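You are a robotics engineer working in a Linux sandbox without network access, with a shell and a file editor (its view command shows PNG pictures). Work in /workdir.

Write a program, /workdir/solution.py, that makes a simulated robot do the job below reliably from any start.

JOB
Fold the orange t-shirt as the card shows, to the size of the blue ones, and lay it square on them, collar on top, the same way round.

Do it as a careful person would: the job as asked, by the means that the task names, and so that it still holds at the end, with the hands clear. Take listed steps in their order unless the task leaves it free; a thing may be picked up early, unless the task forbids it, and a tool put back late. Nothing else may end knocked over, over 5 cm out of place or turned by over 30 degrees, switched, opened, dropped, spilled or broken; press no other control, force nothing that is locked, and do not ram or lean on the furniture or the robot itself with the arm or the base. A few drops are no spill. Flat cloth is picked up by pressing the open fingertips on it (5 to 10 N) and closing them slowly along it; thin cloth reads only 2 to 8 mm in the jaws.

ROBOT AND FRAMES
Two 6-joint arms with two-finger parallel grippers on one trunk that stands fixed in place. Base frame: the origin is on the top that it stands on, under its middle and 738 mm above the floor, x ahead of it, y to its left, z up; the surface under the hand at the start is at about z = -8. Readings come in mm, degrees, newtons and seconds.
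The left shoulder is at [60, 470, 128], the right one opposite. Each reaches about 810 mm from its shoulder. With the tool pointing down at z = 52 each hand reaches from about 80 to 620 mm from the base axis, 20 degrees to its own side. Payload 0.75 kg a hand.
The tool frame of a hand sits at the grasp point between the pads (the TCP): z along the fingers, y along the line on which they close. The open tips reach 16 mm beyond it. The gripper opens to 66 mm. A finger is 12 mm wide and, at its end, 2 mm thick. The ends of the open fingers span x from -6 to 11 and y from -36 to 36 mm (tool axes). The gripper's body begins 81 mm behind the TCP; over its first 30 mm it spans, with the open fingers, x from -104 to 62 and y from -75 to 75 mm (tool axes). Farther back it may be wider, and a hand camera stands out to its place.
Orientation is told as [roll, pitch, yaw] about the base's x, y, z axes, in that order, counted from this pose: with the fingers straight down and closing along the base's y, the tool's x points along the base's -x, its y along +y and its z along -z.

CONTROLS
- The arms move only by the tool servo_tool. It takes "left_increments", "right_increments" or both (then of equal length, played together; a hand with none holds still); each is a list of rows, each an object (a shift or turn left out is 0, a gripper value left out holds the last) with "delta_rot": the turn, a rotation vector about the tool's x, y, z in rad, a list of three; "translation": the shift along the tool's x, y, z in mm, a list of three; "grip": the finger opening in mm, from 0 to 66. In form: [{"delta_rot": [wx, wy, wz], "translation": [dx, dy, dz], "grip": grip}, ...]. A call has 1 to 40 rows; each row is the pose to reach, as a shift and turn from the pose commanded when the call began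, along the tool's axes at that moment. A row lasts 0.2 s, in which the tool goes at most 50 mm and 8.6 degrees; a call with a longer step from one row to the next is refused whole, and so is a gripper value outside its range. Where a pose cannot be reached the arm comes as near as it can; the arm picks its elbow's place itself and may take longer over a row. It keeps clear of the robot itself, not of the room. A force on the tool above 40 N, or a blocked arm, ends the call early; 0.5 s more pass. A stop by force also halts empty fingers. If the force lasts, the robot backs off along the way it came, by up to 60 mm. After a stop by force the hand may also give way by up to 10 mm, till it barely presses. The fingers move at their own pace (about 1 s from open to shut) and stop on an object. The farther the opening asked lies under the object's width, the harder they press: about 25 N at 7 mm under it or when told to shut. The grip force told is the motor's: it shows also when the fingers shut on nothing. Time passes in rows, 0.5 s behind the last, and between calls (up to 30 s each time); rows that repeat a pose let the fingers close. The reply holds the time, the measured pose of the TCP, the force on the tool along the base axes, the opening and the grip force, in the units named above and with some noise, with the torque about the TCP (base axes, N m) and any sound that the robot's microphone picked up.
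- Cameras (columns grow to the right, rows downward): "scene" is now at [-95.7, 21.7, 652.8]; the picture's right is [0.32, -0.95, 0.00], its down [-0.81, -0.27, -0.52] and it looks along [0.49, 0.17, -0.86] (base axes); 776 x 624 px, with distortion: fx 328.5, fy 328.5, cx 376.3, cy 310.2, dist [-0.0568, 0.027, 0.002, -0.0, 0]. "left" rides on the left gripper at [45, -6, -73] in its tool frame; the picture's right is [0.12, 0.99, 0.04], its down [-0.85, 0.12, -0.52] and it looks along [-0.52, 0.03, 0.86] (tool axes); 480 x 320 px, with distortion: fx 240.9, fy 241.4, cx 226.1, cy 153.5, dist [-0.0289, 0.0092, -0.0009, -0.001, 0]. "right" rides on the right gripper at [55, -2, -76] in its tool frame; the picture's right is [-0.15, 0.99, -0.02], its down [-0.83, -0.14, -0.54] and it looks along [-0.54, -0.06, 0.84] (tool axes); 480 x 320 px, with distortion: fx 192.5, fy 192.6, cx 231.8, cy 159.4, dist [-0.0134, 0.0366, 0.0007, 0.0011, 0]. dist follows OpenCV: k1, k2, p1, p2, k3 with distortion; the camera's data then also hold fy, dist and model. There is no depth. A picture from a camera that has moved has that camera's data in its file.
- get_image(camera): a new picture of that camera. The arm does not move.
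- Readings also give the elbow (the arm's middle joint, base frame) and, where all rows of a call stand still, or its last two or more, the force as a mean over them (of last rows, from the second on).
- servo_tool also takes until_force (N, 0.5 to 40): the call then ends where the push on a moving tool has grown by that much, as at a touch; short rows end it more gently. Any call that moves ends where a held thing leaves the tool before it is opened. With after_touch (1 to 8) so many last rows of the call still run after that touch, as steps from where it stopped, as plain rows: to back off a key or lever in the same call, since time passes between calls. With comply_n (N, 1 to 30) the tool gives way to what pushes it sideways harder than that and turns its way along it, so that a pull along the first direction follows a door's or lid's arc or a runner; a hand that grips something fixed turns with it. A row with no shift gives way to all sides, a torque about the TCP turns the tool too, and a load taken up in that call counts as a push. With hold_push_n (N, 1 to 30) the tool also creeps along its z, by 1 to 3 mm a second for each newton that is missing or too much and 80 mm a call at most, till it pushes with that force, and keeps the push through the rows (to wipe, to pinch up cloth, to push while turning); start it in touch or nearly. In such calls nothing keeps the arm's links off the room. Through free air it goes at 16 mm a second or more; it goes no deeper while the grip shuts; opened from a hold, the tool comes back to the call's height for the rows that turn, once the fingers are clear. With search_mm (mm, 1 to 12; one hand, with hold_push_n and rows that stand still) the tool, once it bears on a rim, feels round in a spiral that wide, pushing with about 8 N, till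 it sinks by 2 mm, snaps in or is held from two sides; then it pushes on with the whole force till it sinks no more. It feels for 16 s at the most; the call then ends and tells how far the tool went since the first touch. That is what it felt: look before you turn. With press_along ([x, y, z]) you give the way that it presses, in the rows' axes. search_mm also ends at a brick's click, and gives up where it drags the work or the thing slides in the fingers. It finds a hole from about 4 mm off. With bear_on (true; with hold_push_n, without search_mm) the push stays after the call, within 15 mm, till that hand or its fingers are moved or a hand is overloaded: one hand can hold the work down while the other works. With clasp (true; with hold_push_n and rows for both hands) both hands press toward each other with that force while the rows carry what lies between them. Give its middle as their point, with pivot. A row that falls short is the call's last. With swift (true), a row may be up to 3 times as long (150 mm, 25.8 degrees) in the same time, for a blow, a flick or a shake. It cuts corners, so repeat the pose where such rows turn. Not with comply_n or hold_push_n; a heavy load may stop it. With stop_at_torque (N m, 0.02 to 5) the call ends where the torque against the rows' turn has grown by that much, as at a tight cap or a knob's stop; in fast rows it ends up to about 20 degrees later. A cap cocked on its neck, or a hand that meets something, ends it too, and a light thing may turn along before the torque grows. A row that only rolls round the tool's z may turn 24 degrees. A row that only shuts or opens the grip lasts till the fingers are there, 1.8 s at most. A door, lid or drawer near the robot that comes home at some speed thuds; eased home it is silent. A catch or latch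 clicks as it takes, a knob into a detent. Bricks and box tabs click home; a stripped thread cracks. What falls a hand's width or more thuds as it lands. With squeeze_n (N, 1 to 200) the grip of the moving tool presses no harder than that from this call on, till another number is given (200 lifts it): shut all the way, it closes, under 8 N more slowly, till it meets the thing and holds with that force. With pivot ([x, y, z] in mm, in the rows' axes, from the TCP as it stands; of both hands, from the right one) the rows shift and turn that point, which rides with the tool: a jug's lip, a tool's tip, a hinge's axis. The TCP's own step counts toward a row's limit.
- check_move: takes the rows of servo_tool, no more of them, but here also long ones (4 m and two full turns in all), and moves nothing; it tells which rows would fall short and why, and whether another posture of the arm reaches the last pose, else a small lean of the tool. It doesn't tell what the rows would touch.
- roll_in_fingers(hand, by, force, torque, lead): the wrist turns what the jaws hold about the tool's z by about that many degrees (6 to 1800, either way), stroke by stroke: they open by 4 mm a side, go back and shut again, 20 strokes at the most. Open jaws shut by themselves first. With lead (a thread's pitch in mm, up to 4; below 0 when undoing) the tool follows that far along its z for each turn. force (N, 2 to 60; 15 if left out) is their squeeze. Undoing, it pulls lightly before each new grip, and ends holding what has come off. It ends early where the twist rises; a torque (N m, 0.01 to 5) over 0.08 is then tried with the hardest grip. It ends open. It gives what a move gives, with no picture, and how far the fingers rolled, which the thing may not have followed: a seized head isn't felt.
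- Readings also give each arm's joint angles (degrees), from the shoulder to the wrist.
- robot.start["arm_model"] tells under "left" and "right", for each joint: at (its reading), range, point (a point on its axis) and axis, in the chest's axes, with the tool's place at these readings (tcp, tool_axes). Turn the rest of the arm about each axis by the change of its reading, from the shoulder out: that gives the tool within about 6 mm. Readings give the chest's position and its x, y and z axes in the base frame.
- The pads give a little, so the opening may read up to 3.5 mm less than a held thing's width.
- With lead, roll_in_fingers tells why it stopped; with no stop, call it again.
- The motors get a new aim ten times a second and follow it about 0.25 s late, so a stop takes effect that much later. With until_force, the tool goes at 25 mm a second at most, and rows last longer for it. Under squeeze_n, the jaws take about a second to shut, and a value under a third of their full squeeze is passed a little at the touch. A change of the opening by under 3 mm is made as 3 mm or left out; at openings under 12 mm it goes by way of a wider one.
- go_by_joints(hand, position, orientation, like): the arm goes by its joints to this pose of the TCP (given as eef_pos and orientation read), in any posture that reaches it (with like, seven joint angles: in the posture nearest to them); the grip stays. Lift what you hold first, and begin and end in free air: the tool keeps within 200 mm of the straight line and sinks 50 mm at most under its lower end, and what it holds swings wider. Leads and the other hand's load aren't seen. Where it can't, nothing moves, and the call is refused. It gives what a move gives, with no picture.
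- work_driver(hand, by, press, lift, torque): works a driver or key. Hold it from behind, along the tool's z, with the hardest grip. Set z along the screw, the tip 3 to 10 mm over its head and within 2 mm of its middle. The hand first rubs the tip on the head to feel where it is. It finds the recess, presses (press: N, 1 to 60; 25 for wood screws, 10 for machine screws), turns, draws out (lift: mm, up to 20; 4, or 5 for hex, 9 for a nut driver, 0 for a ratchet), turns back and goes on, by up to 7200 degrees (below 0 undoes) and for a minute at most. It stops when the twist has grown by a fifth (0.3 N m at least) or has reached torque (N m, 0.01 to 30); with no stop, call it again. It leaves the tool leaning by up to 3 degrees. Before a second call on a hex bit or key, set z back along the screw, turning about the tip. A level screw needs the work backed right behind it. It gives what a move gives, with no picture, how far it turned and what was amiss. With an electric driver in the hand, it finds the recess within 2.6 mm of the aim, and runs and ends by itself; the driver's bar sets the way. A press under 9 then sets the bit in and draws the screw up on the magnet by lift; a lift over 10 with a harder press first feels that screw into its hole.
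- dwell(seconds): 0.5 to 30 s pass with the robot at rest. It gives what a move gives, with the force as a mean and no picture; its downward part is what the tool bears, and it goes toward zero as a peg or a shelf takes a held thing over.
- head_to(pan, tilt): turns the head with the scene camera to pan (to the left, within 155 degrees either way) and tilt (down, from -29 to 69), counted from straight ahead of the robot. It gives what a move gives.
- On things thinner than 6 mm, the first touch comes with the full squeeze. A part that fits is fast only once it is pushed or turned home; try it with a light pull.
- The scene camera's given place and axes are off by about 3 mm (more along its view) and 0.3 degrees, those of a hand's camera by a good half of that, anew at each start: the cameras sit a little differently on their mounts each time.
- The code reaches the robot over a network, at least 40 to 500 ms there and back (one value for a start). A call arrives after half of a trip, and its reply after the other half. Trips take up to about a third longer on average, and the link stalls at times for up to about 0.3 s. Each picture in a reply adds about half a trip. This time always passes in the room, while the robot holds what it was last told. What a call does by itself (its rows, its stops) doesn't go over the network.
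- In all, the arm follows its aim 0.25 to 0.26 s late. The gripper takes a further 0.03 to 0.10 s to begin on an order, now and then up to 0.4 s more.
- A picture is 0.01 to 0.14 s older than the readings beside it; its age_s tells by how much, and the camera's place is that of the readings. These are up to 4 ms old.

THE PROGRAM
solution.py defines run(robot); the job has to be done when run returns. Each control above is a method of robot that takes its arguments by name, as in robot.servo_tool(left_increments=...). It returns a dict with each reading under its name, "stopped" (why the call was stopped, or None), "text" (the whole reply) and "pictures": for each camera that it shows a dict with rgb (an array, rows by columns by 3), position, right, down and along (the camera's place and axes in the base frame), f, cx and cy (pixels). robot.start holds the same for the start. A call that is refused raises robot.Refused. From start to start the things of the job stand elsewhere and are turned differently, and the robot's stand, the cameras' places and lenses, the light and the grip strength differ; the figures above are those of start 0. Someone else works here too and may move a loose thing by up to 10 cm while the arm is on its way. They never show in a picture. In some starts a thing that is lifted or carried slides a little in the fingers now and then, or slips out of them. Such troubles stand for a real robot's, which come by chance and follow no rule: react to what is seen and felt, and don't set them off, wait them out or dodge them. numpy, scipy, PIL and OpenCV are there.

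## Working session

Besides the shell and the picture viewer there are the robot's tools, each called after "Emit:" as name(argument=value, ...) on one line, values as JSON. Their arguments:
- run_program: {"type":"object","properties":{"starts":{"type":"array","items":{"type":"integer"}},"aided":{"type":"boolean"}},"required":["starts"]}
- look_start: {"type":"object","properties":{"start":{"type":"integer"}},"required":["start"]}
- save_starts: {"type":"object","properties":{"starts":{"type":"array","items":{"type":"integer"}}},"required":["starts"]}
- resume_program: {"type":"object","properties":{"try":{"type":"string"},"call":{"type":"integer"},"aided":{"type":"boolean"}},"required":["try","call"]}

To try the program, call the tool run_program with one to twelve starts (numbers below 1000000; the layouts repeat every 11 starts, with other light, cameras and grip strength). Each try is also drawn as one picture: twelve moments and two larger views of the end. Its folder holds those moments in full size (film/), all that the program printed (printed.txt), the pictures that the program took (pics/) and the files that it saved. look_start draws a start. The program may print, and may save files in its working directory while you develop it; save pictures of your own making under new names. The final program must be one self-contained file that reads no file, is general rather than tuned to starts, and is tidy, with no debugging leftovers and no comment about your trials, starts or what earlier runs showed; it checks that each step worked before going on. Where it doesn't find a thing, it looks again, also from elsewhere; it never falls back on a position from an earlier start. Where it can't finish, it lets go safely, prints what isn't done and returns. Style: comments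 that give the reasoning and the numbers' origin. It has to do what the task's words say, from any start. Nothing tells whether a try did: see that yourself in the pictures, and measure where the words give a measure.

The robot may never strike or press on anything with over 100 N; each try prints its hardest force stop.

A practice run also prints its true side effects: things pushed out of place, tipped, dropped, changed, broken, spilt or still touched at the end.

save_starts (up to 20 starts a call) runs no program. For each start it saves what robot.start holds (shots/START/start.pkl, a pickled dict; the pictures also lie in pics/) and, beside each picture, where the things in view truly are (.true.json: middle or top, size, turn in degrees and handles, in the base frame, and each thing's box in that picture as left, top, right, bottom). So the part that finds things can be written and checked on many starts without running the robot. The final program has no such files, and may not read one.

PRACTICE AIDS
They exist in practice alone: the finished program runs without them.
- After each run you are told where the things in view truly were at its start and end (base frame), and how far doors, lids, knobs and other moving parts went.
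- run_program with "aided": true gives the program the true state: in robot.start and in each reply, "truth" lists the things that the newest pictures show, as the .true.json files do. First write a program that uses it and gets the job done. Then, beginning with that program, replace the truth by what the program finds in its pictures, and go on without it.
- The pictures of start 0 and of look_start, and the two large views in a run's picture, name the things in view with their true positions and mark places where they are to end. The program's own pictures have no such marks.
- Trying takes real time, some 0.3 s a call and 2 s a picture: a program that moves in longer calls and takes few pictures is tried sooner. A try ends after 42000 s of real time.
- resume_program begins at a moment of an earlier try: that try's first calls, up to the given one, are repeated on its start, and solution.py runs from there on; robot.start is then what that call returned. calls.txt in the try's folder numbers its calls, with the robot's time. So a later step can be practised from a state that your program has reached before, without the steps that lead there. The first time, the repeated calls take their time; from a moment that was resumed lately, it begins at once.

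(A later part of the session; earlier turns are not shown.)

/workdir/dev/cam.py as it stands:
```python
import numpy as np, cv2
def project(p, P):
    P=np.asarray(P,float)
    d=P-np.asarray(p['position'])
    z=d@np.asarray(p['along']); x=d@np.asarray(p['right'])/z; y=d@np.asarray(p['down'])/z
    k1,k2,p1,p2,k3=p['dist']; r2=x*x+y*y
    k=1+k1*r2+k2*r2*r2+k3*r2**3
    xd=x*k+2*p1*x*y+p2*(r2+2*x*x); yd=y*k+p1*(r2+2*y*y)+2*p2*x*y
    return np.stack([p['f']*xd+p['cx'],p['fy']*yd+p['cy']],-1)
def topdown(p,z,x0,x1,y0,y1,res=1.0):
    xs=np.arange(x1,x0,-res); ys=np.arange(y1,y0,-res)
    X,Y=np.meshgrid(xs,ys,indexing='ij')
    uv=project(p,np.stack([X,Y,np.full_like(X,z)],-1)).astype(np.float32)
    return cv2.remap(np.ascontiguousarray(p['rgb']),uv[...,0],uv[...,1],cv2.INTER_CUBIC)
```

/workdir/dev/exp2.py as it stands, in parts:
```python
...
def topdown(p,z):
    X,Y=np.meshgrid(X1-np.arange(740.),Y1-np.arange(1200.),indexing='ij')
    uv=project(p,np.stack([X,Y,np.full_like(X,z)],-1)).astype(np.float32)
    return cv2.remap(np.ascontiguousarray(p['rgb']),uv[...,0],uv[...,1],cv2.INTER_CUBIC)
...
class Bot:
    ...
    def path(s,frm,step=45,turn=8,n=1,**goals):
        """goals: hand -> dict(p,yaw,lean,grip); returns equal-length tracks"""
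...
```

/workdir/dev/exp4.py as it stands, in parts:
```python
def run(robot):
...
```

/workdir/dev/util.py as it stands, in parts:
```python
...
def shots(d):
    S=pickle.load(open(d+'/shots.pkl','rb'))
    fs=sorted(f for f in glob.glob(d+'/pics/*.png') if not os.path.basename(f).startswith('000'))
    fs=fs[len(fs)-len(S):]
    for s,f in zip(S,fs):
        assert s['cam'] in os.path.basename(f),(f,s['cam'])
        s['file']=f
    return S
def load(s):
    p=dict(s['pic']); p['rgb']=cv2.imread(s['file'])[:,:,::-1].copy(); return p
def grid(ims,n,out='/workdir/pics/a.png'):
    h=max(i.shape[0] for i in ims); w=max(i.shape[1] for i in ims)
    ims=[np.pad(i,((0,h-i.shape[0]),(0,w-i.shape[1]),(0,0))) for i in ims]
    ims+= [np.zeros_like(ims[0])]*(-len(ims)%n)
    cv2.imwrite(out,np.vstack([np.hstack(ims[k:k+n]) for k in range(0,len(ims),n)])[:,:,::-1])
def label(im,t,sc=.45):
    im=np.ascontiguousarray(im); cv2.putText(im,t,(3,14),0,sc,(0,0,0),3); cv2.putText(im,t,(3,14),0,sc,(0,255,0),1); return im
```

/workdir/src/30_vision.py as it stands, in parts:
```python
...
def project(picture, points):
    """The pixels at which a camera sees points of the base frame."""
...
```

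```bash
cd /workdir; for s in 0 1 2 3 4 5 6 7 9 10 17; do echo "== $s: $(grep -h "TROUBLE\|GAP\|STEP\|variants\|^spread\|^strip\|^packet" runs/010_start$s/log.txt | cut -c1-90| tr '\n' ';')"; done; cat dev/sheet.py dev/util.py
```

```text
== 0: variants 120 False 0;STEP side;STEP hem;STEP hem;spread 307.05 425.18 5.41 137909;STEP shoulders;spread 315.07 424.50 -1.08 137548;STEP None;strip 212.04 400.96 -12.37;packet 257.59 209.87 -4.65;
== 1: variants 138 True 0;STEP hem;STEP diagonal;STEP hem;GAP 97.82 -1.77;GAP 108.56 2.62;TROUBLE the left hand holds nothing;STEP trouble;GAP 99.98 0.25;TROUBLE stopped in row 4 (right hand): the force on the tool passed its limit at 44 N (the;STEP trouble;
== 2: variants 155 True 0;STEP hem;spread 284.58 427.45 1.85 131456;STEP shoulders;spread 311.06 420.63 -0.12 141336;STEP None;strip 149.07 416.06 0.16;packet 164.05 210.55 -0.65;
== 3: variants 120 True 25;STEP side;STEP hem;spread 311.09 424.26 -1.76 141572;STEP shoulders;spread 316.11 419.85 -0.84 130721;STEP None;strip 161.51 413.97 -4.03;TROUBLE stopped in row 5 (right hand): the force on the tool passed its limit at 53 N (the;packet 161.50 412.32 -3.71;GAP 336.41 -35.94;GAP 361.45 -34.17;GAP 256.96 -10.39;
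== 4: variants 138 False 25;STEP side;STEP hem;spread 309.56 432.61 2.81 139568;STEP shoulders;spread 309.58 423.25 -2.96 139208;STEP None;strip 163.62 411.45 -1.82;packet 171.29 205.89 -3.37;
== 5: variants 155 True 25;STEP diagonal;STEP diagonal;STEP side;STEP hem;STEP hem;
== 6: variants 120 True 0;STEP hem;spread 301.95 411.27 3.96 135910;STEP shoulders;spread 314.04 415.01 1.08 136049;STEP None;strip 156.32 409.66 3.30;packet 162.57 210.82 3.73;
== 7: variants 138 True 0;STEP side;STEP hem;spread 306.12 395.83 -0.94 127172;STEP shoulders;spread 312.36 419.23 3.39 134562;STEP None;strip 143.15 404.49 -1.79;TROUBLE stopped in row 5 (right hand): the force on the tool passed its limit at 57 N (the;packet 144.09 401.65 -1.08;
== 9: variants 120 True 25;GAP -7.75 188.72;TROUBLE stopped in row 8 (right hand): the force on the tool passed its limit at 44 N (the;GAP -12.33 172.19;STEP diagonal;STEP side;STEP hem;TROUBLE stopped in row 1 (right hand): the held thing left the tool; the commanded pose is;STEP trouble;GAP -9.94 234.38;TROUBLE the right hand holds nothing;STEP trouble;
== 10: variants 138 False 25;STEP hem;spread 298.04 407.86 -1.27 122363;STEP shoulders;spread 313.34 413.55 2.95 132425;STEP None;strip 177.81 410.86 5.48;GAP -6.63 39.89;packet 187.41 200.14 6.72;
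== 17: variants 155 True 25;STEP hem;spread 308.45 420.96 2.29 141760;STEP shoulders;spread 323.35 415.67 3.04 138577;STEP None;strip 145.42 412.30 4.35;packet 150.07 210.34 1.16;
import sys; sys.path.insert(0,'/workdir/dev')
from util import *
run=sys.argv[1]; tags=sys.argv[2].split(','); res=float(sys.argv[3]); ncol=int(sys.argv[4])
ds=sorted(sum([glob.glob(f'/workdir/runs/{r}_*') for r in run.split(',')],[]),key=lambda d:(int(d.split('start')[1].split('_')[0]),d))
if len(sys.argv)>5 and sys.argv[5]!='all': ds=[d for d in ds if d.split('start')[1].split('_')[0] in sys.argv[5].split(',')]
mode=sys.argv[6] if len(sys.argv)>6 else ''
ims=[]
for d in ds:
    S=shots(d); row=[]
    sel=[s for s in S if tags==['*'] or any(t in s['tag'] or t==str(s.get('n')) for t in tags)]
    if 'air' not in mode: sel=[s for s in sel if s['cam']!='scene' or not any(v[2]>150 and v[-1]<1 for v in s['st'].values())]
    if 'last' in mode: sel=sel[-(ncol if 'row' in mode else 1):]
    for s in sel:
        p=load(s)
        if s['cam']!='scene':
            if 'hand' not in mode: continue
            im=cv2.resize(p['rgb'],None,fx=1.25/res,fy=1.25/res,interpolation=cv2.INTER_AREA)
        elif any(v[2]>150 and v[-1]<1 for v in s['st'].values()):
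            if 'air' not in mode: continue
            c=project(p,np.mean([v[:3]-[0,0,min(v[2]/2,130)] for v in s['st'].values() if v[-1]<1],0)); r=150
            im=cv2.resize(cv2.getRectSubPix(p['rgb'],(2*r,int(2*r*.92)),(float(c[0]),float(c[1]))),None,fx=300/r/res,fy=300/r/res,interpolation=cv2.INTER_AREA)
        else:
            yc=np.clip(s['T']['centre'][1],-350,350) if s.get('T') else s.get('yc',0)
            z=s.get('z',-5)+4
            im=topdown(p,z,40,600,yc-300,yc+300,res); f=lambda q:(int((yc+300-q[1])/res),int((600-q[0])/res))
            if s.get('T'):
                for q,c in zip(s['T']['own_corners']+[s['T']['neck']],[(255,0,0)]*2+[(0,200,0)]*2+[(0,0,255)]): cv2.circle(im,f(q),2,c,-1)
            for m in s.get('marks',[]):
                cv2.polylines(im,[np.array([f(q) for q in m],np.int32)],False,(0,255,255),1); cv2.circle(im,f(m[0]),3,(0,255,255),1)
        row.append(label(im,d.split('start')[1]+f" #{s.get('n','')} "+s['tag'][-22:],.4))
    ims+=(row+[np.zeros((2,2,3),np.uint8)]*(-len(row)%ncol)) if 'row' in mode else row
grid(ims,ncol)
import pickle,glob,cv2,numpy as np,json,sys,os
sys.path.insert(0,'/workdir/dev')
from cam import *
from scipy.spatial.transform import Rotation as Rot
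np.set_printoptions(precision=1,suppress=True,linewidth=200)
DOWN=np.diag([-1.,1.,-1.])
def rpy(r=0,p=0,y=0): return Rot.from_euler('xyz',[r,p,y],degrees=True).as_matrix()@DOWN
def shots(d):
    S=pickle.load(open(d+'/shots.pkl','rb'))
    fs=sorted(f for f in glob.glob(d+'/pics/*.png') if not os.path.basename(f).startswith('000'))
    fs=fs[len(fs)-len(S):]
    for s,f in zip(S,fs):
        assert s['cam'] in os.path.basename(f),(f,s['cam'])
        s['file']=f
    return S
def load(s):
    p=dict(s['pic']); p['rgb']=cv2.imread(s['file'])[:,:,::-1].copy(); return p
def grid(ims,n,out='/workdir/pics/a.png'):
    h=max(i.shape[0] for i in ims); w=max(i.shape[1] for i in ims)
    ims=[np.pad(i,((0,h-i.shape[0]),(0,w-i.shape[1]),(0,0))) for i in ims]
    ims+= [np.zeros_like(ims[0])]*(-len(ims)%n)
    cv2.imwrite(out,np.vstack([np.hstack(ims[k:k+n]) for k in range(0,len(ims),n)])[:,:,::-1])
def label(im,t,sc=.45):
    im=np.ascontiguousarray(im); cv2.putText(im,t,(3,14),0,sc,(0,0,0),3); cv2.putText(im,t,(3,14),0,sc,(0,255,0),1); return im
```

View /workdir/runs/010_start4/film.png

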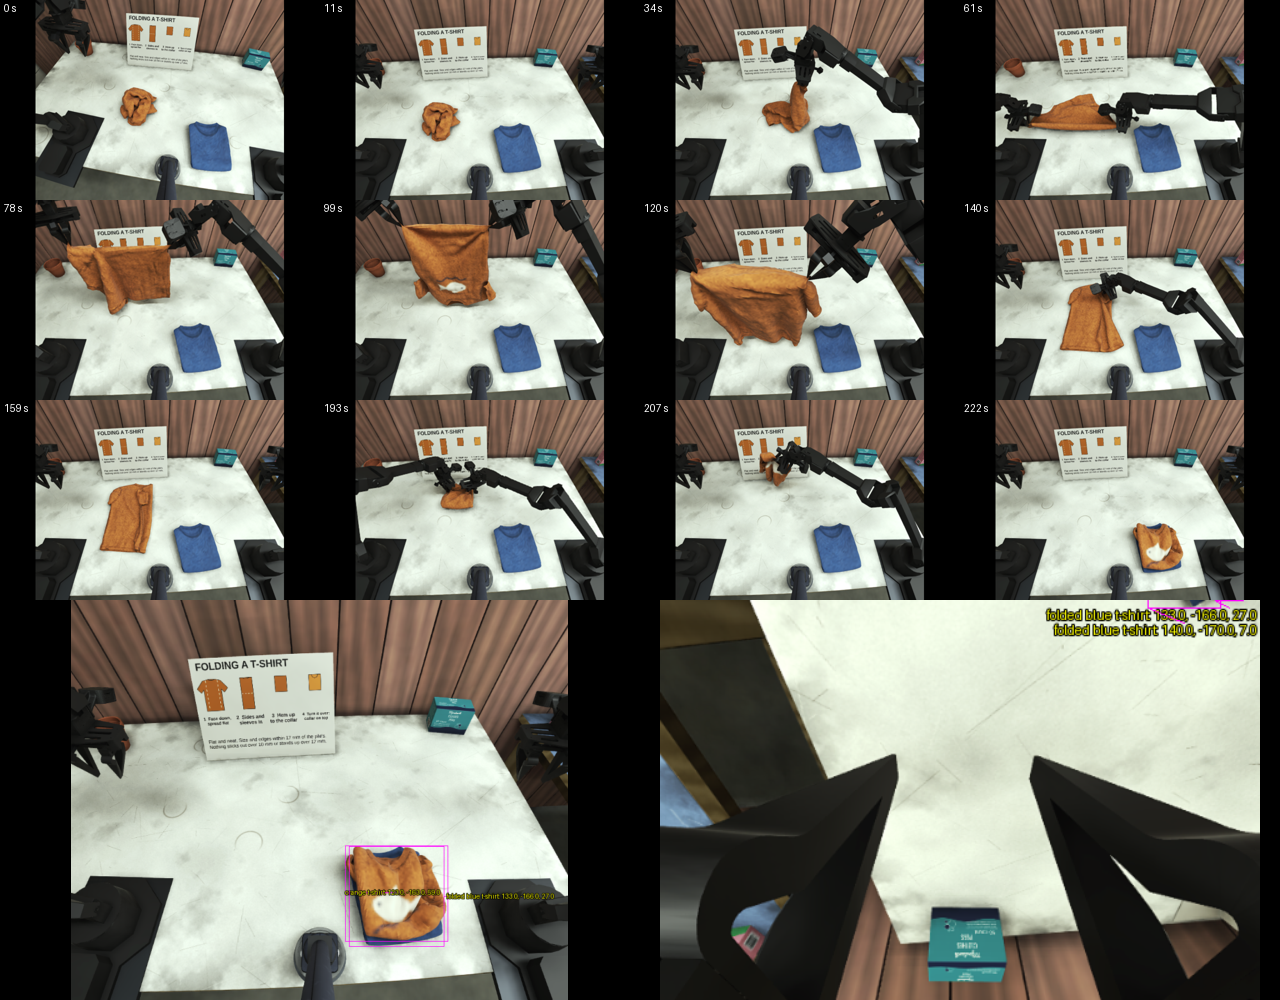

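```bash
cd /workdir; cat > dev/sh2.py <<'E'
# usage: sh2.py RUN starts res ncol selector   selector: python expr on (S, k, s) list -> indexes
import sys; sys.path.insert(0,'/workdir/dev')
from util import *
def dirs(run,starts):
    ds=sorted(sum([glob.glob(f'/workdir/runs/{r}_*') for r in run.split(',')],[]),key=lambda d:(int(d.split('start')[1].split('_')[0]),d))
    return [d for d in ds if starts=='all' or d.split('start')[1].split('_')[0] in starts.split(',')]
def air(s): return any(v[2]>60 and v[-1]<1 for v in s['st'].values())
def tile(d,s,res,half=(280,280),cen=None,dz=4):
    p=load(s)
    if s['cam']!='scene':
        k=2*half[1]/res/480; im=cv2.resize(p['rgb'],None,fx=k,fy=k,interpolation=cv2.INTER_AREA)
    elif air(s) and s.get('snap'):
        c=project(p,np.mean([v[:3]-[0,0,min(v[2]/2,130)] for v in s['st'].values() if v[-1]<1],0)); r=int(half[1]*.62)
        im=cv2.resize(cv2.getRectSubPix(p['rgb'],(2*r,int(2*r*half[0]/half[1])),(float(c[0]),float(c[1]))),(int(2*half[1]/res),int(2*half[0]/res)),interpolation=cv2.INTER_CUBIC)
    else:
        c=cen if cen is not None else (np.array(s['T']['centre']) if s.get('T') else s.get('cen',(320,0)))
        if half[0]>=270: c=(320,c[1])
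        im=topdown(p,s.get('z',-5)+dz,c[0]-half[0],c[0]+half[0],c[1]-half[1],c[1]+half[1],res); f=lambda q:(int((c[1]+half[1]-q[1])/res),int((c[0]+half[0]-q[0])/res))
        if s.get('T'):
            for q,col in zip(s['T']['own_corners']+[s['T']['neck']],[(255,0,0)]*2+[(0,200,0)]*2+[(0,0,255)]): cv2.circle(im,f(q),2,col,-1)
        for m in s.get('marks',[]):
            cv2.polylines(im,[np.array([f(q) for q in m],np.int32)],False,(0,255,255),1)
    return label(im,d.split('start')[1]+f" #{s.get('n','')} "+s['tag'][-18:]+(f" t{s['T']['top_z']-s['z']:.0f}" if s.get('T') else ''),.4)
E
cat > /tmp/v.py <<'E'
import sys; sys.path.insert(0,'/workdir/dev')
from sh2 import *
ims=[]
for d in dirs('010','0,2,3,4,6,7,10,17'):
    S=shots(d); top=[s for s in S if s['cam']=='scene' and s['tag']=='']
    ims+=[tile(d,s,2.0,(250,250)) for s in top[-6:-1]]
grid(ims,5)
E
python3 /tmp/v.py
```

```text
(no output)
```

View /workdir/pics/a.png

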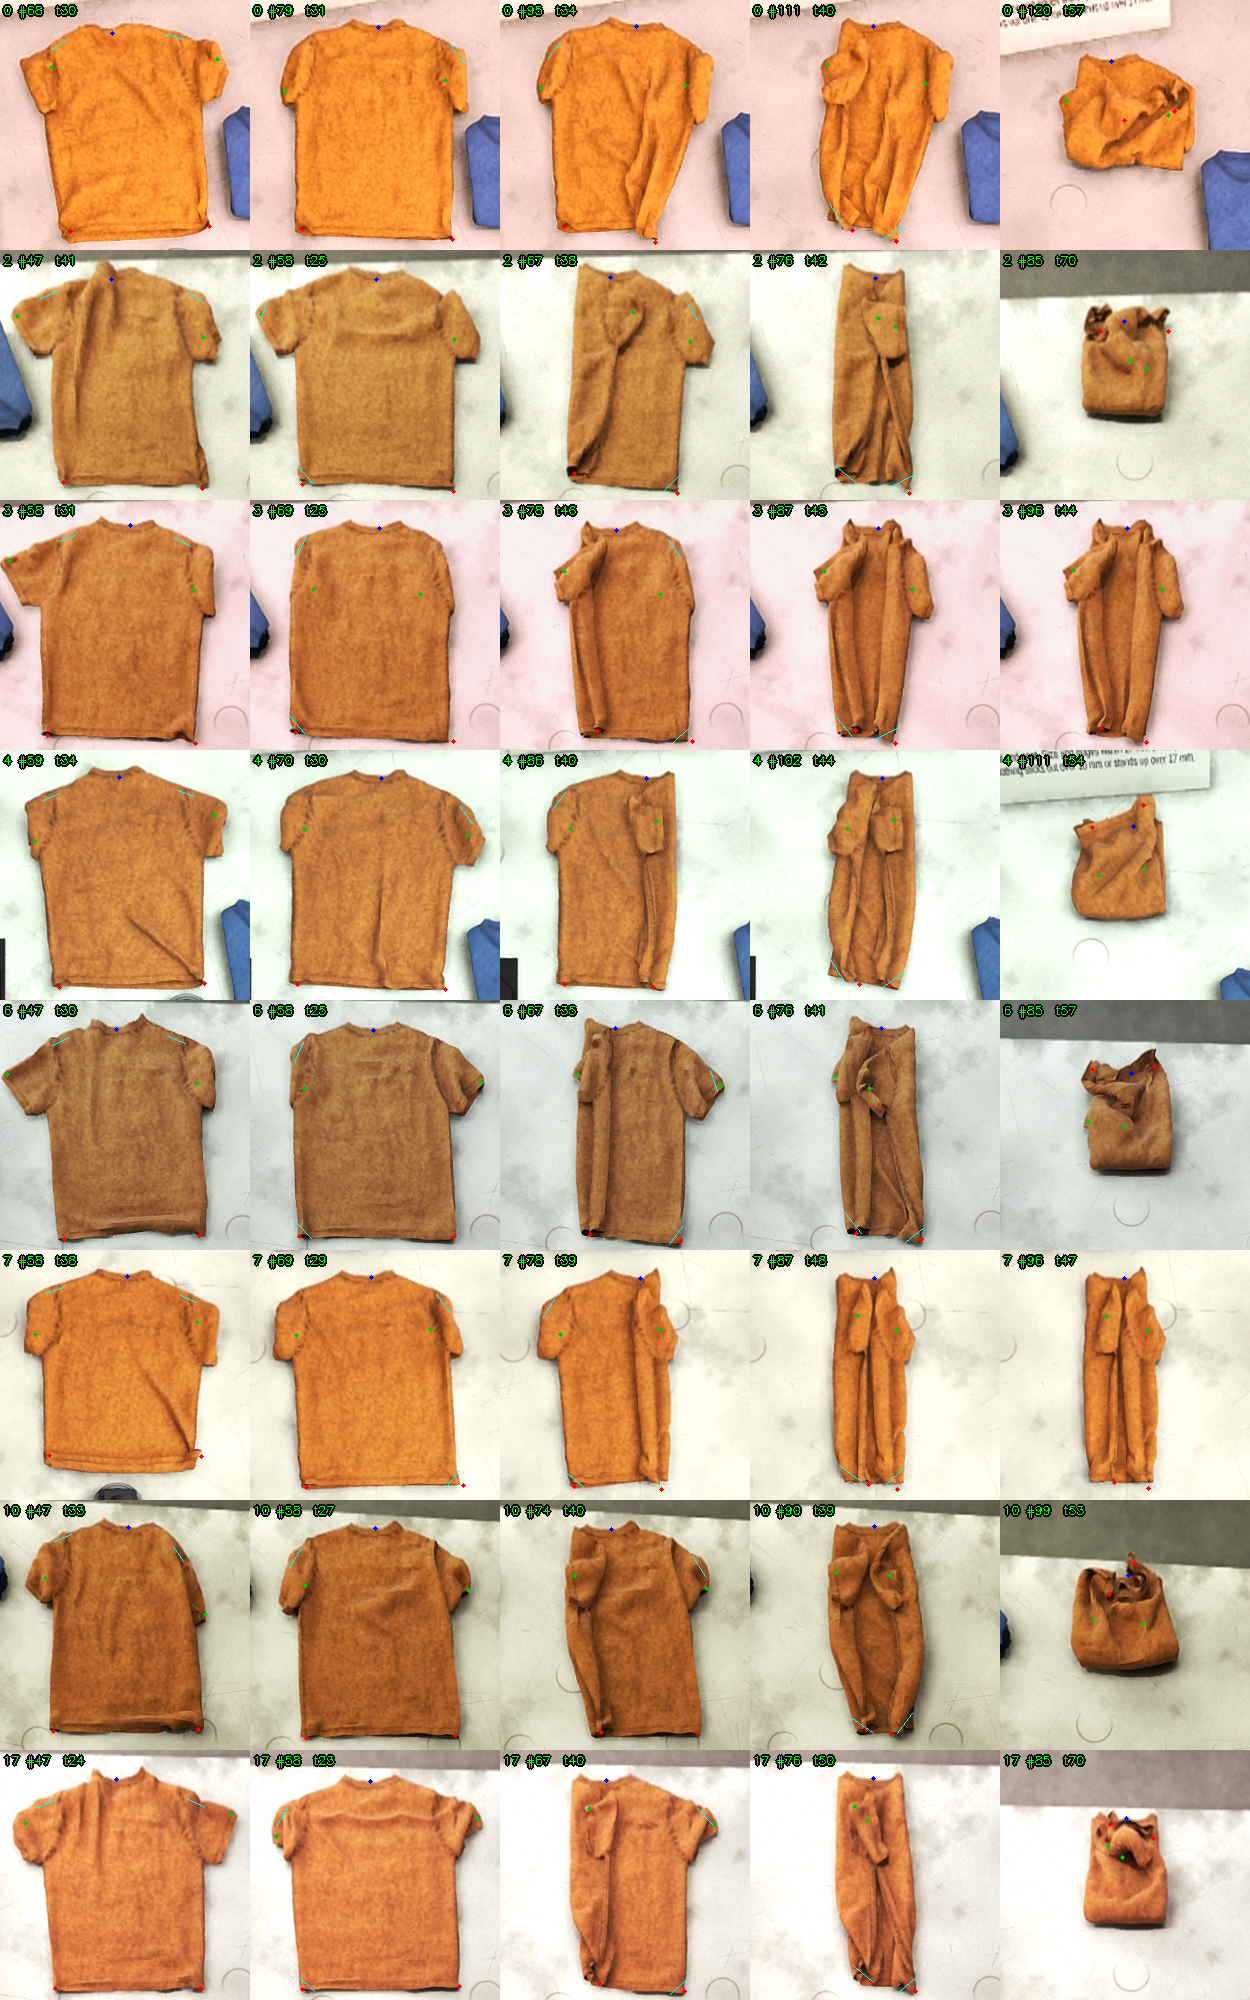

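```bash
cd /workdir; cat > /tmp/v.py <<'E'
import sys; sys.path.insert(0,'/workdir/dev')
from sh2 import *
ims=[]
for d in dirs('010','2,4,6,17'):
    S=shots(d); k=[i for i,s in enumerate(S) if 'turn_onto' in s['tag']]
    sel=[S[k[0]-2]]+S[k[0]+2:k[0]+6]+[S[-1]]
    for s in sel:
        if s.get('snap') and s['cam']=='scene':
            p=load(s); c=project(p,np.mean([v[:3]-[0,0,min(v[2]/3,90)] for v in s['st'].values() if v[-1]<1],0)); r=80
            ims.append(cv2.resize(cv2.getRectSubPix(p['rgb'],(2*r,2*r),(float(c[0]),float(c[1]))),(240,240),interpolation=cv2.INTER_CUBIC))
        else: ims.append(tile(d,s,1.5,(180,180),dz=50))
grid(ims,6)
E
python3 /tmp/v.py; grep -h note runs/010_start{2,3,4,6}/log.txt | tr -d '\n' | sed 's/  */ /g; s/note//g'
```

```text
  [-16. -14.] [313.2 69.6]  [-11. 3.] [ 386.6 -106.4]  [-14. -4.] [322.9 0.5]  [-11. -4.] [416.8 -35.3]  [-17. 7.] [228.7 97.9]  [-11. -4.] [493.8 165.8]  [-7. -1.] [ 489. -128.1]  [-15. -5.] [464.4 217.8]  [-15. 5.] [139.6 134. ]  [-12. 11.] [ 455.1 -172. ]  [-12. -7.] [ 110.1 -131.3]  [-10. -3.] [117.2 43.7]  [-5. -9.] [105.1 -72.7]  [-14. -2.] [318.9 -10.4]  [-6. -5.] [354.9 -41.6]  [ 1. -16.] [ 277.2 -170.5]  [ 0. -2.] [219.1 35.1]  [-1. -4.] [228. 100.5]  [ 1. -5.] [502.5 -21.4]  [-6. -4.] [414. 73.5]  [ 5. -13.] [136.8 52. ]  [-4. -2.] [499.8 73.5]  [ 8. -4.] [ 492.1 -157.5]  [ 2. -7.] [477.8 115.6]  [ 3. -14.] [121.9 124.2]  [ 4. -18.] [ 474. -148.8]  [ 3. -8.] [ 100.3 -164.5]  [-2. -3.] [120.4 22.7]  [ 11. -11.] [106.6 -62.2]  [ 4. -3.] [ 99.9 -13.8]  [-18. 4.] [357.6 100.6]  [-4. -6.] [339.4 198.3]  [-8. -1.] [283.6 28.3]  [-10. -2.] [221.2 -19. ]  [ -9. -17.] [443.5 185.6]  [ -8. -14.] [408.3 -37.7]  [-5. 1.] [122.7 26.6]  [ -5. -12.] [450.9 274. ]  [13. -1.] [457.7 5.9]  [-4. 1.] [454.2 -62.6]  [-5.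 1.] [144.7 6.4]  [ 0. -14.] [480.3 283.5]  [-7. -5.] [174.7 281.9]  [-9. 3.] [140.4 203.8]  [-5. 0.] [118.4 92.4]  [-5. 3.] [340.3 139.9]  [-2. 2.] [327.5 -5.6]  [-6. 7.] [ 328.3 -135.4]  [3. 4.] [298.8 -17.9]  [-7. 11.] [391.7 -75.1]  [-8. 11.] [202.5 89.7]  [4. 4.] [490. 132.9]  [-1. 0.] [493. -98.6]  [1. 1.] [467.4 146.3]  [-9. 13.] [111.5 136.7]  [-5. 3.] [ 404.9 -206.7]  [-3. -8.] [ 95.4 -129.8]  [7. 1.] [116.8 44.4]  [-4. 3.] [ 94.3 -77.9]  [ 5. -4.] [310.3 -6.2]
```

View /workdir/pics/a.png

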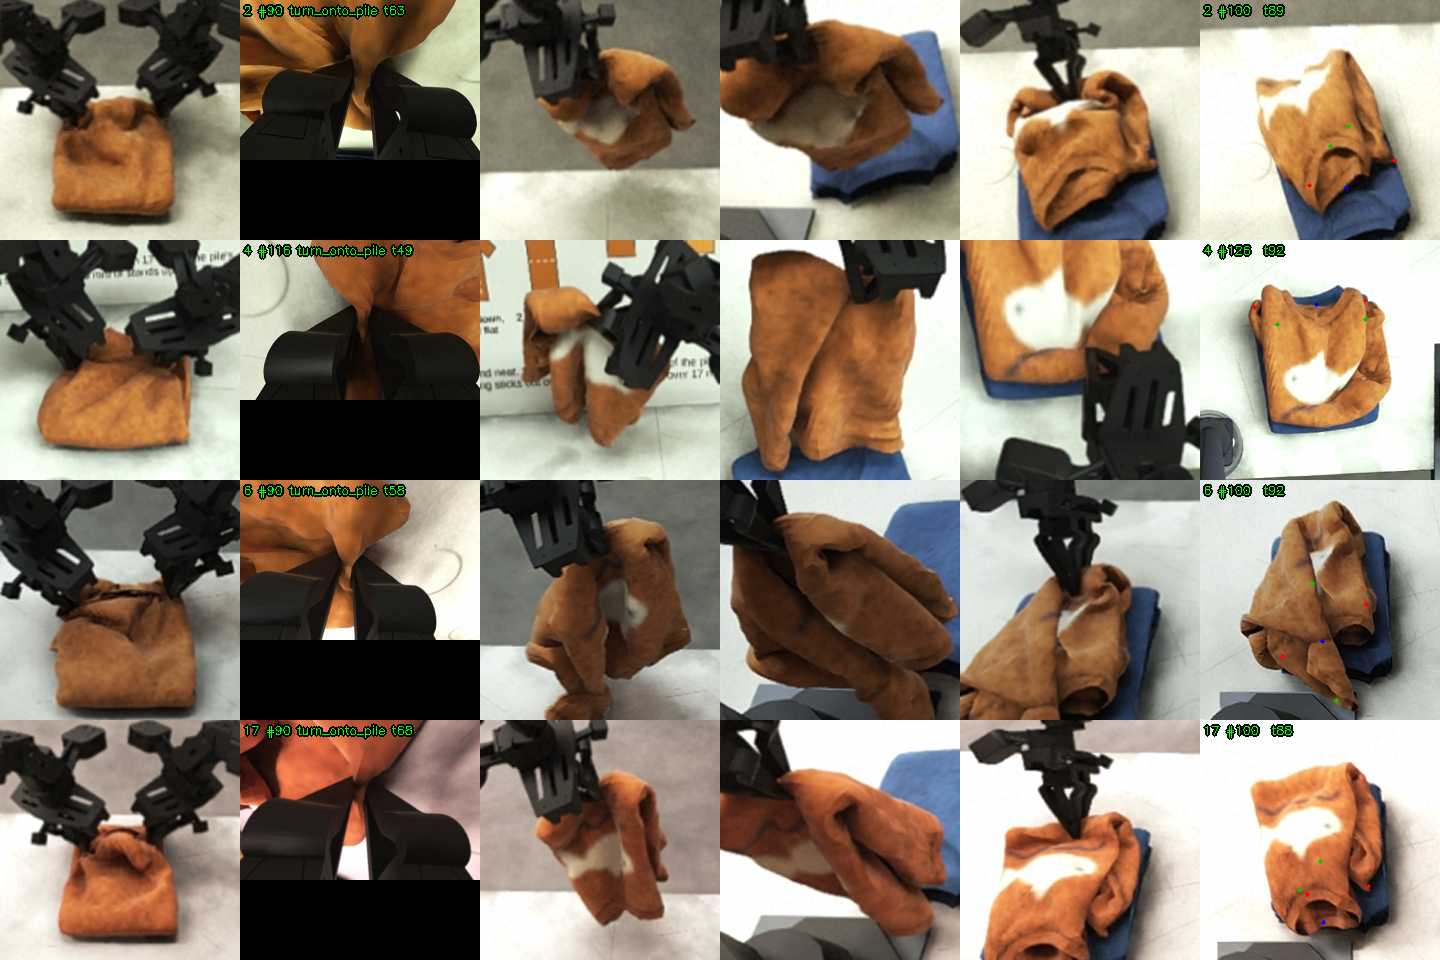

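```bash
cd /workdir; cat > /tmp/v.py <<'E'
import sys; sys.path.insert(0,'/workdir/dev')
from sh2 import *
ims=[]
for tag in ('lay_by_shoulders','lay_by_hem'):
  for d in dirs('010','3,4,2'):
    S=shots(d); s=[s for s in S if s.get('snap') and tag in s['tag']][-1]
    p=load(s); c=project(p,np.mean([v[:3]-[0,0,120 if 'sh' in tag else 220] for v in s['st'].values()],0)); r=230 if 'sh' in tag else 150
    ims.append(cv2.resize(cv2.getRectSubPix(p['rgb'],(2*r,int(1.5*r)),(float(c[0]),float(c[1]))),(440,330),interpolation=cv2.INTER_CUBIC))
grid(ims,3)
E
python3 /tmp/v.py; grep -h "turn_onto" runs/010_start{2,4,6,17}/log.txt | grep servo | cut -c1-130
```

```text
86 t=168.5 r=1706 servo turn_onto_pile.hover | l [342. -8.5 29.9 89.4 -0.3 0.4 63. ] g0 F[-1 -1 4]
88 t=171.4 r=1787 servo turn_onto_pile | l [343.5 -11.4 0.1 90.7 1.1 -1. 9.3] g21 F[ 3 0 14]
91 t=174.3 r=1877 servo turn_onto_pile | l [474.2 -13.4 232.7 89.5 22.6 -25.9 8.1] g18 F[ 3 -5 -4]
93 t=177.4 r=1960 servo turn_onto_pile | l [198.8 266.5 256.2 108.3 -0.1 0.6 8.1] g18 F[ 5 -7 5]
95 t=180.6 r=2075 servo turn_onto_pile | l [383.3 335.7 45.3 109.1 -47.9 -15.5 7.8] g17 F[-13 2 2]
98 t=182.5 r=2134 servo turn_onto_pile | l [426.6 346.5 63.1 108.6 -48.4 -15.8 19.8] g0 F[-15 2 1]
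99 t=186.3 r=2185 servo turn_onto_pile.park | l [301.2 440. 226.8 0.4 -1.3 0.1 49.8] g0 F[8 0 5] | r [ 300.4 -437.7 225.3 -0. -0.7
112 t=201.7 r=2196 servo turn_onto_pile.hover | r [363.6 135.2 31.4 -93.5 12.3 23.9 64. ] g0 F[-2 -5 2]
114 t=204.0 r=2242 servo turn_onto_pile | r [361.1 146.7 3.3 -93.1 11.8 24.5 8.1] g8 F[ 4 8 12]
117 t=206.6 r=2290 servo turn_onto_pile | r [494.2 132.8 218.6 -93.4 34.8 48.8 7. ] g4 F[ 3 4 -6]
119 t=212.9 r=2381 servo turn_onto_pile | r [ 244.6 -146.9 249.8 96.9 -0.3 -1. 4.4] g33 F[ 7 12 5]
121 t=215.9 r=2438 servo turn_onto_pile | r [ 46.3 -178. 50.9 97.7 49.2 6.6 4.4] g33 F[ 2 -2 3]
124 t=217.8 r=2464 servo turn_onto_pile | r [ 5. -184.6 70. 98.2 49.7 6.4 20.4] g0 F[ 7 -7 1]
125 t=221.8 r=2468 servo turn_onto_pile.park | l [301.5 438.1 226.3 -0.1 -0.8 0. 48.5] g0 F[ 8 -1 3] | r [ 298.2 -439.2 225.6 0. -
86 t=169.6 r=1789 servo turn_onto_pile.hover | l [332.2 -4.4 33.4 93.6 -0.4 0.6 62.6] g0 F[ 0 -1 4]
88 t=172.1 r=1858 servo turn_onto_pile | l [347.5 -6.8 -0.5 94.2 0.6 -0.4 7.5] g18 F[-5 11 11]
91 t=175.1 r=1952 servo turn_onto_pile | l [464.7 2.3 235.3 93.9 19.9 -23.1 7.1] g17 F[ 4 -4 -4]
93 t=178.7 r=2041 servo turn_onto_pile | l [180.5 382.6 260.9 93.7 -0.2 0.1 7.1] g17 F[ 3 -3 3]
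95 t=182.0 r=2158 servo turn_onto_pile | l [376.5 398.9 47.2 93.8 -50.3 -2.8 7.1] g16 F[-11 1 1]
98 t=184.0 r=2212 servo turn_onto_pile | l [422.6 400.5 65.5 93.5 -50.6 -2.9 20. ] g0 F[-14 1 0]
99 t=188.0 r=2218 servo turn_onto_pile.park | l [301.6 440.7 225.5 0.2 -1.2 -0. 51. ] g0 F[7 0 5] | r [ 302.6 -440.9 223.5 -0.1 -0
86 t=166.4 r=1783 servo turn_onto_pile.hover | l [352.2 7.8 47.3 91.1 24.2 1.3 62.4] g0 F[ 0 -2 4]
88 t=169.2 r=1833 servo turn_onto_pile | l [359.8 2.8 2.8 91.2 23.2 3.7 5.7] g24 F[-5 11 11]
91 t=171.8 r=1893 servo turn_onto_pile | l [484.1 8.2 236.9 91.4 22.3 -23.9 5.2] g23 F[ 2 -3 -3]
93 t=175.3 r=1974 servo turn_onto_pile | l [176.2 381. 259.1 93.3 -0.1 -0.3 5.2] g22 F[ 4 -3 3]
95 t=178.4 r=2090 servo turn_onto_pile | l [371.3 396.1 47.5 93.5 -50.3 -2.8 5. ] g22 F[-12 2 2]
98 t=180.1 r=2143 servo turn_onto_pile | l [417.2 397.6 65.4 93.1 -50.6 -2.7 20.2] g0 F[-14 2 0]
99 t=184.0 r=2211 servo turn_onto_pile.park | l [300.7 440.9 226.1 0.1 -1. 0.1 51.1] g0 F[9 0 5] | r [ 301.2 -438.8 225.7 0.1 -0.9
```

View /workdir/pics/a.png

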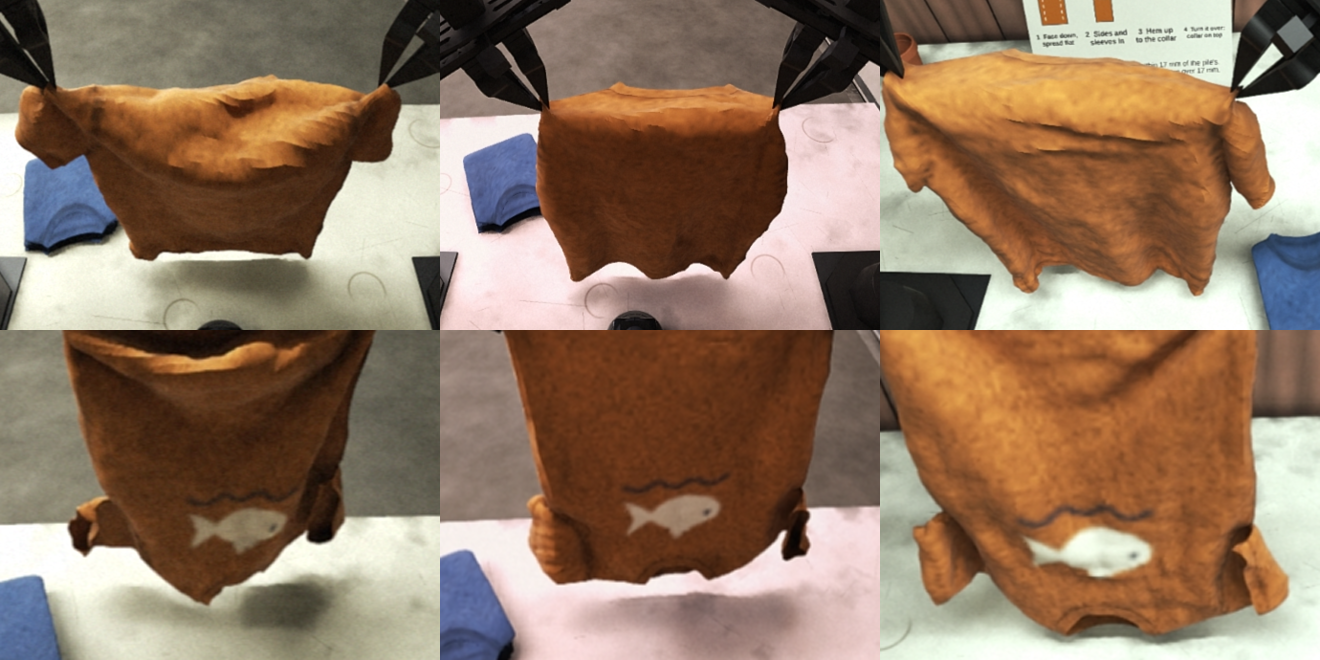

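```bash
cd /workdir; cat > /tmp/v.py <<'E'
import sys; sys.path.insert(0,'/workdir/dev')
from sh2 import *
ims=[]
for d in dirs('010','0,1,2,3,4,5,6,7,9,10,17'):
    S=shots(d); top=[s for s in S if s['cam']=='scene' and s['tag']=='']
    sid=d.split('start')[1]
    sel=top[1:] if sid in '1 5 9'.split() else top[1:-6]
    ims+=[tile(d,s,2.8,(270,300)) for s in sel]
grid(ims,7)
E
python3 /tmp/v.py
```

```text
(no output)
```

View /workdir/pics/a.png

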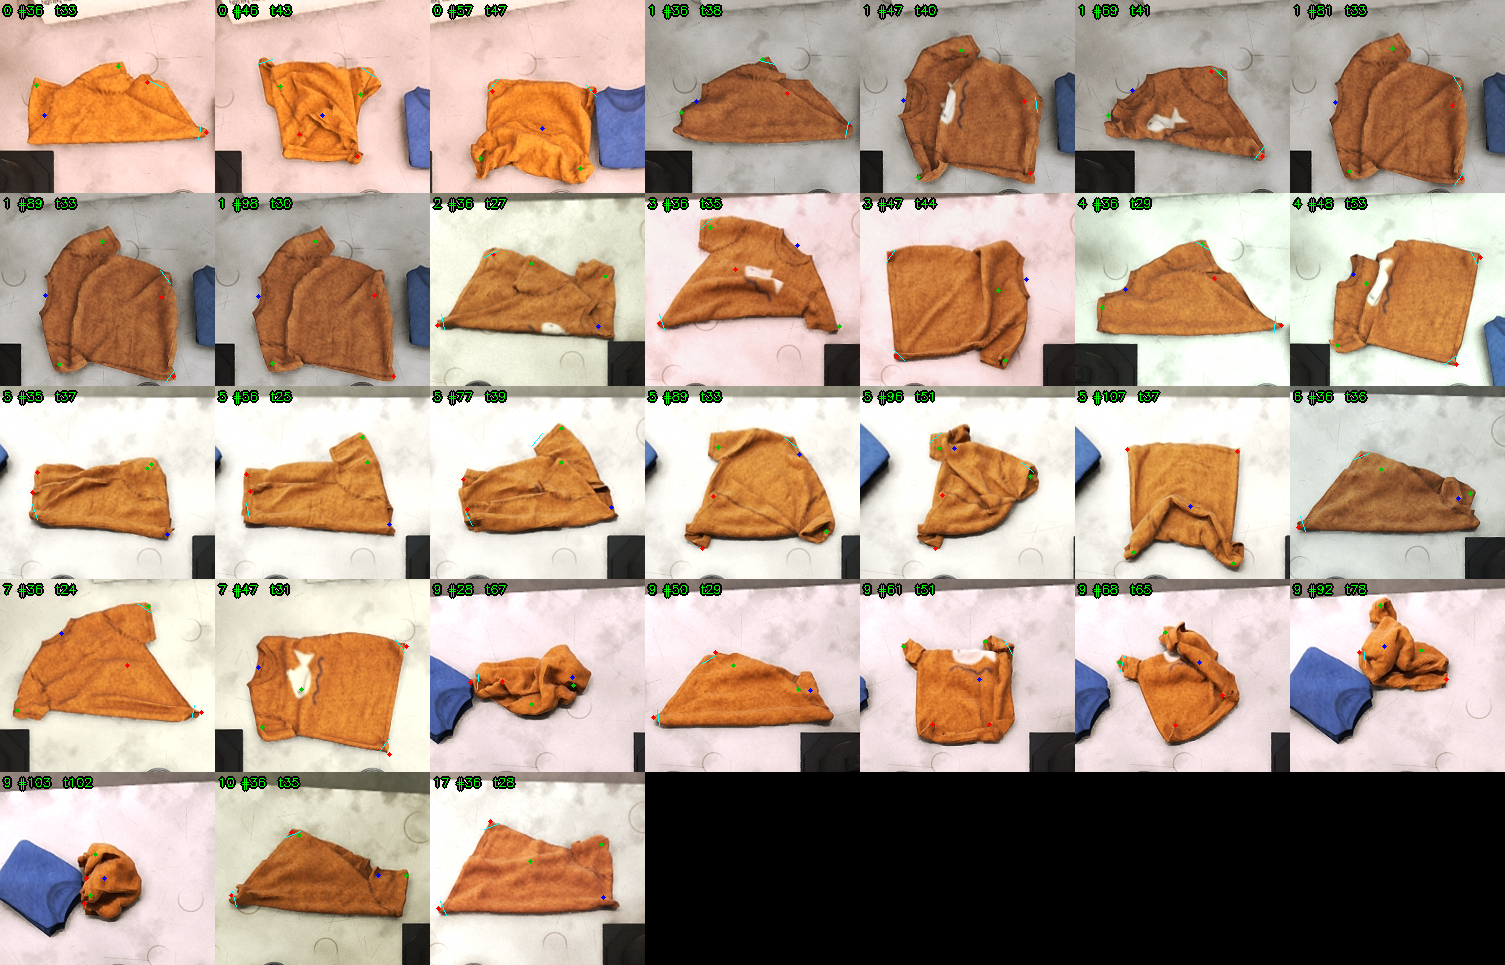

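```bash
cd /workdir; for s in 3 7 1 9; do echo == $s; grep -B7 "TROUBLE" runs/010_start$s/log.txt | grep -v "get_i\|^TROUBLE stop" | cut -c1-330; done
```

```text
== 3
88 t=196.2 r=1894 servo carry_over.pinch.hover | l [119.7 23.4 23.4 -33. -33.6 22.1 51.2] g0 F[ 2 -3 4] | r [106.6 -64.4 22.7 41.9 29.7 26.5 48.5] g0 F[0 2 4]
   note [-2. -3.] [120.4  22.7]
   note [ 11. -11.] [106.6 -62.2]
91 t=198.9 r=1920 servo fold_hem_up.carry_over.pinch | l [113.7 17.2 -2.6 -34.2 -34.3 21.4 17. ] g1 F[ 6 -21 1] | r [116.1 -74.9 -0.4 43.2 30.4 27.3 41.2] g0 F[ 2 -5 3]
   TEXT ['stopped in row 5 (right hand): the force on the tool passed its limit at 53 N (the readings are from after the stop); the commanded pose is now the measured one']
== 7
88 t=190.7 r=1906 servo carry_over.pinch.hover | l [132.8 40.8 25. -36.9 6.2 -4.3 49.6] g0 F[ 1 -1 3] | r [122.9 -53.9 25.9 43.8 28.9 27.2 51.3] g0 F[-1 1 4]
   note [0. 2.] [132.1  38.8]
   note [2. 2.] [125.5 -53.1]
91 t=193.4 r=1936 servo fold_hem_up.carry_over.pinch | l [133.1 39.8 -8.6 -36.9 6.2 -4.7 20.6] g1 F[ 0 -2 1] | r [127.5 -52.3 4.5 44.3 29.8 27.9 23.5] g0 F[ 1 -5 1]
   TEXT ['stopped in row 5 (right hand): the force on the tool passed its limit at 57 N (the readings are from after the stop); the commanded pose is now the measured one']
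== 1
   note [-4.  4.] [357.4 -56.3]
GAP 97.82 -1.77
85 t=179.9 r=2118 servo lay_by_hem.pinch | l [ 81.6 -64.7 7.4 -124.7 -13.7 -19.6 44.5] g0 F[ 2 -2 8] | r [355.8 -53. -2.6 123.2 -0. -0.1 43.2] g2 F[ 4 5 14]
   TEXT ["left hand out of reach, approached as far as the arm can: row 3 (row 3: the arm would meet the robot's body; short by 15.0 mm and 0.0 degrees)"]
GAP 108.56 2.62
86 t=183.9 r=2141 servo lay_by_hem.lift_pair | l [ 386.7 238.7 425.2 -166. 21.6 -15.6 0. ] g23 F[-6 4 -8] | r [384.9 -40.5 400.5 29.6 27.5 36.7 0. ] g26 F[11 13 12]
TROUBLE the left hand holds nothing
--
   note [-10. -11.] [ 78.4 -65.8]
   note [0. 2.] [355.6 -51.8]
GAP 99.98 0.25
93 t=199.2 r=2194 servo lay_by_hem.pinch | l [ 82.1 -77.7 9.2 -124.9 -19.2 -27.7 44.2] g0 F[ 1 -4 0] | r [362.1 -44.9 -1.9 126.7 1.3 1.8 43.8] g0 F[1 2 3]
   TEXT ["left hand out of reach, approached as far as the arm can: row 3 (row 3: the arm would meet the robot's body; short by 12.0 mm and 0.0 degrees)", 'stopped in row 4 (right hand): the force on the tool passed its limit at 44 N (the readings are from after the stop); the commanded pose is now the measured one']
== 9
20 t=45.1 r=484 servo pass_on.pinch.hover | r [ 311. -111.9 28.6 105.4 -0.3 -0.6 43.7] g0 F[0 1 4]
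   note [ 3. -7.] [ 311.6 -109.9]
22 t=48.5 r=555 servo lay_diagonally.pass_on.pinch | r [ 311.8 -122.1 7.9 105.3 -1.3 -2. 4.8] g17 F[ 1 1 -6]
GAP -7.75 188.72
23 t=50.9 r=611 servo lay_diagonally.pass_on | l [295.9 28.5 275.2 -86.2 2.5 -6.5 16.8] g0 F[-3 5 -3] | r [ 305.6 -146.2 249.5 106.6 -3.3 -5.8 4.8] g17 F[11 14 6]
   TEXT ['stopped in row 8 (right hand): the force on the tool passed its limit at 44 N (the readings are from after the stop) (hand on the other arm); the commanded pose is now the measured one']
--
82 t=186.4 r=2304 servo lay_diagonally.pass_on.pinch | l [317.9 -17.8 7.4 -96.8 -0.9 1.7 4.4] g5 F[-5 9 -4]
83 t=188.7 r=2327 servo lay_diagonally | l [362.4 2.3 314.9 -91.3 15.9 -24.6 4.4] g4 F[ 0 1 -6] | r [ 358.2 -375.1 333.1 81. -0.8 -0.3 5.3] g3 F[ -8 -3 -10]
84 t=189.8 r=2340 servo lay_diagonally.stretch | l [361.4 21.2 320.2 -91.3 16.1 -25. 4.4] g5 F[ 12 -19 12] | r [ 362.4 -393.6 331.7 81.1 -1.1 -0.3 5.3] g4 F[11 3 8]
85 t=190.9 r=2352 servo lay_diagonally.stretch | l [360.6 39.6 322.3 -91.4 16. -25.3 4.4] g4 F[ 10 -16 10] | r [ 361.9 -411.8 331. 81.3 -1.3 -0.4 5.3] g3 F[10 4 8]
86 t=192.0 r=2363 servo lay_diagonally.stretch | l [359.1 51.2 323.1 -91.5 15.9 -25.4 4.4] g5 F[ 10 -15 10] | r [ 362. -426.2 331.5 81.2 -1.3 -0.3 3.9] g0 F[11 2 8]
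87 t=193.4 r=2379 servo lay_diagonally | l [370.1 57.7 323.5 -91.4 16.8 -25.2 4.4] g5 F[ 2 -1 1] | r [ 368.7 -427.3 330.8 81.1 -0.9 -0.4 0. ] g21 F[3 0 4]
   TEXT ['stopped in row 1 (right hand): the held thing left the tool; the commanded pose is now the measured one']
--
96 t=214.6 r=2535 servo lay_diagonally.pass_on | l [298.2 34.5 247.1 -87. 0.8 -1.5 4.1] g26 F[-3 4 -2] | r [ 299.3 -438.7 229. 0.1 -0.3 0.1 50. ] g0 F[2 1 4]
GAP -9.94 234.38
98 t=219.0 r=2597 servo pass_on.pinch.hover | r [340.5 -50.4 27.2 96.9 -0.4 -0.5 44. ] g0 F[0 1 3]
   note None [340.8 -48.4]
100 t=222.4 r=2632 servo lay_diagonally.pass_on.pinch | r [337.6 -53.6 5.4 97.2 -1.4 -1.9 0. ] g19 F[-2 -1 -6]
TROUBLE the right hand holds nothing
```

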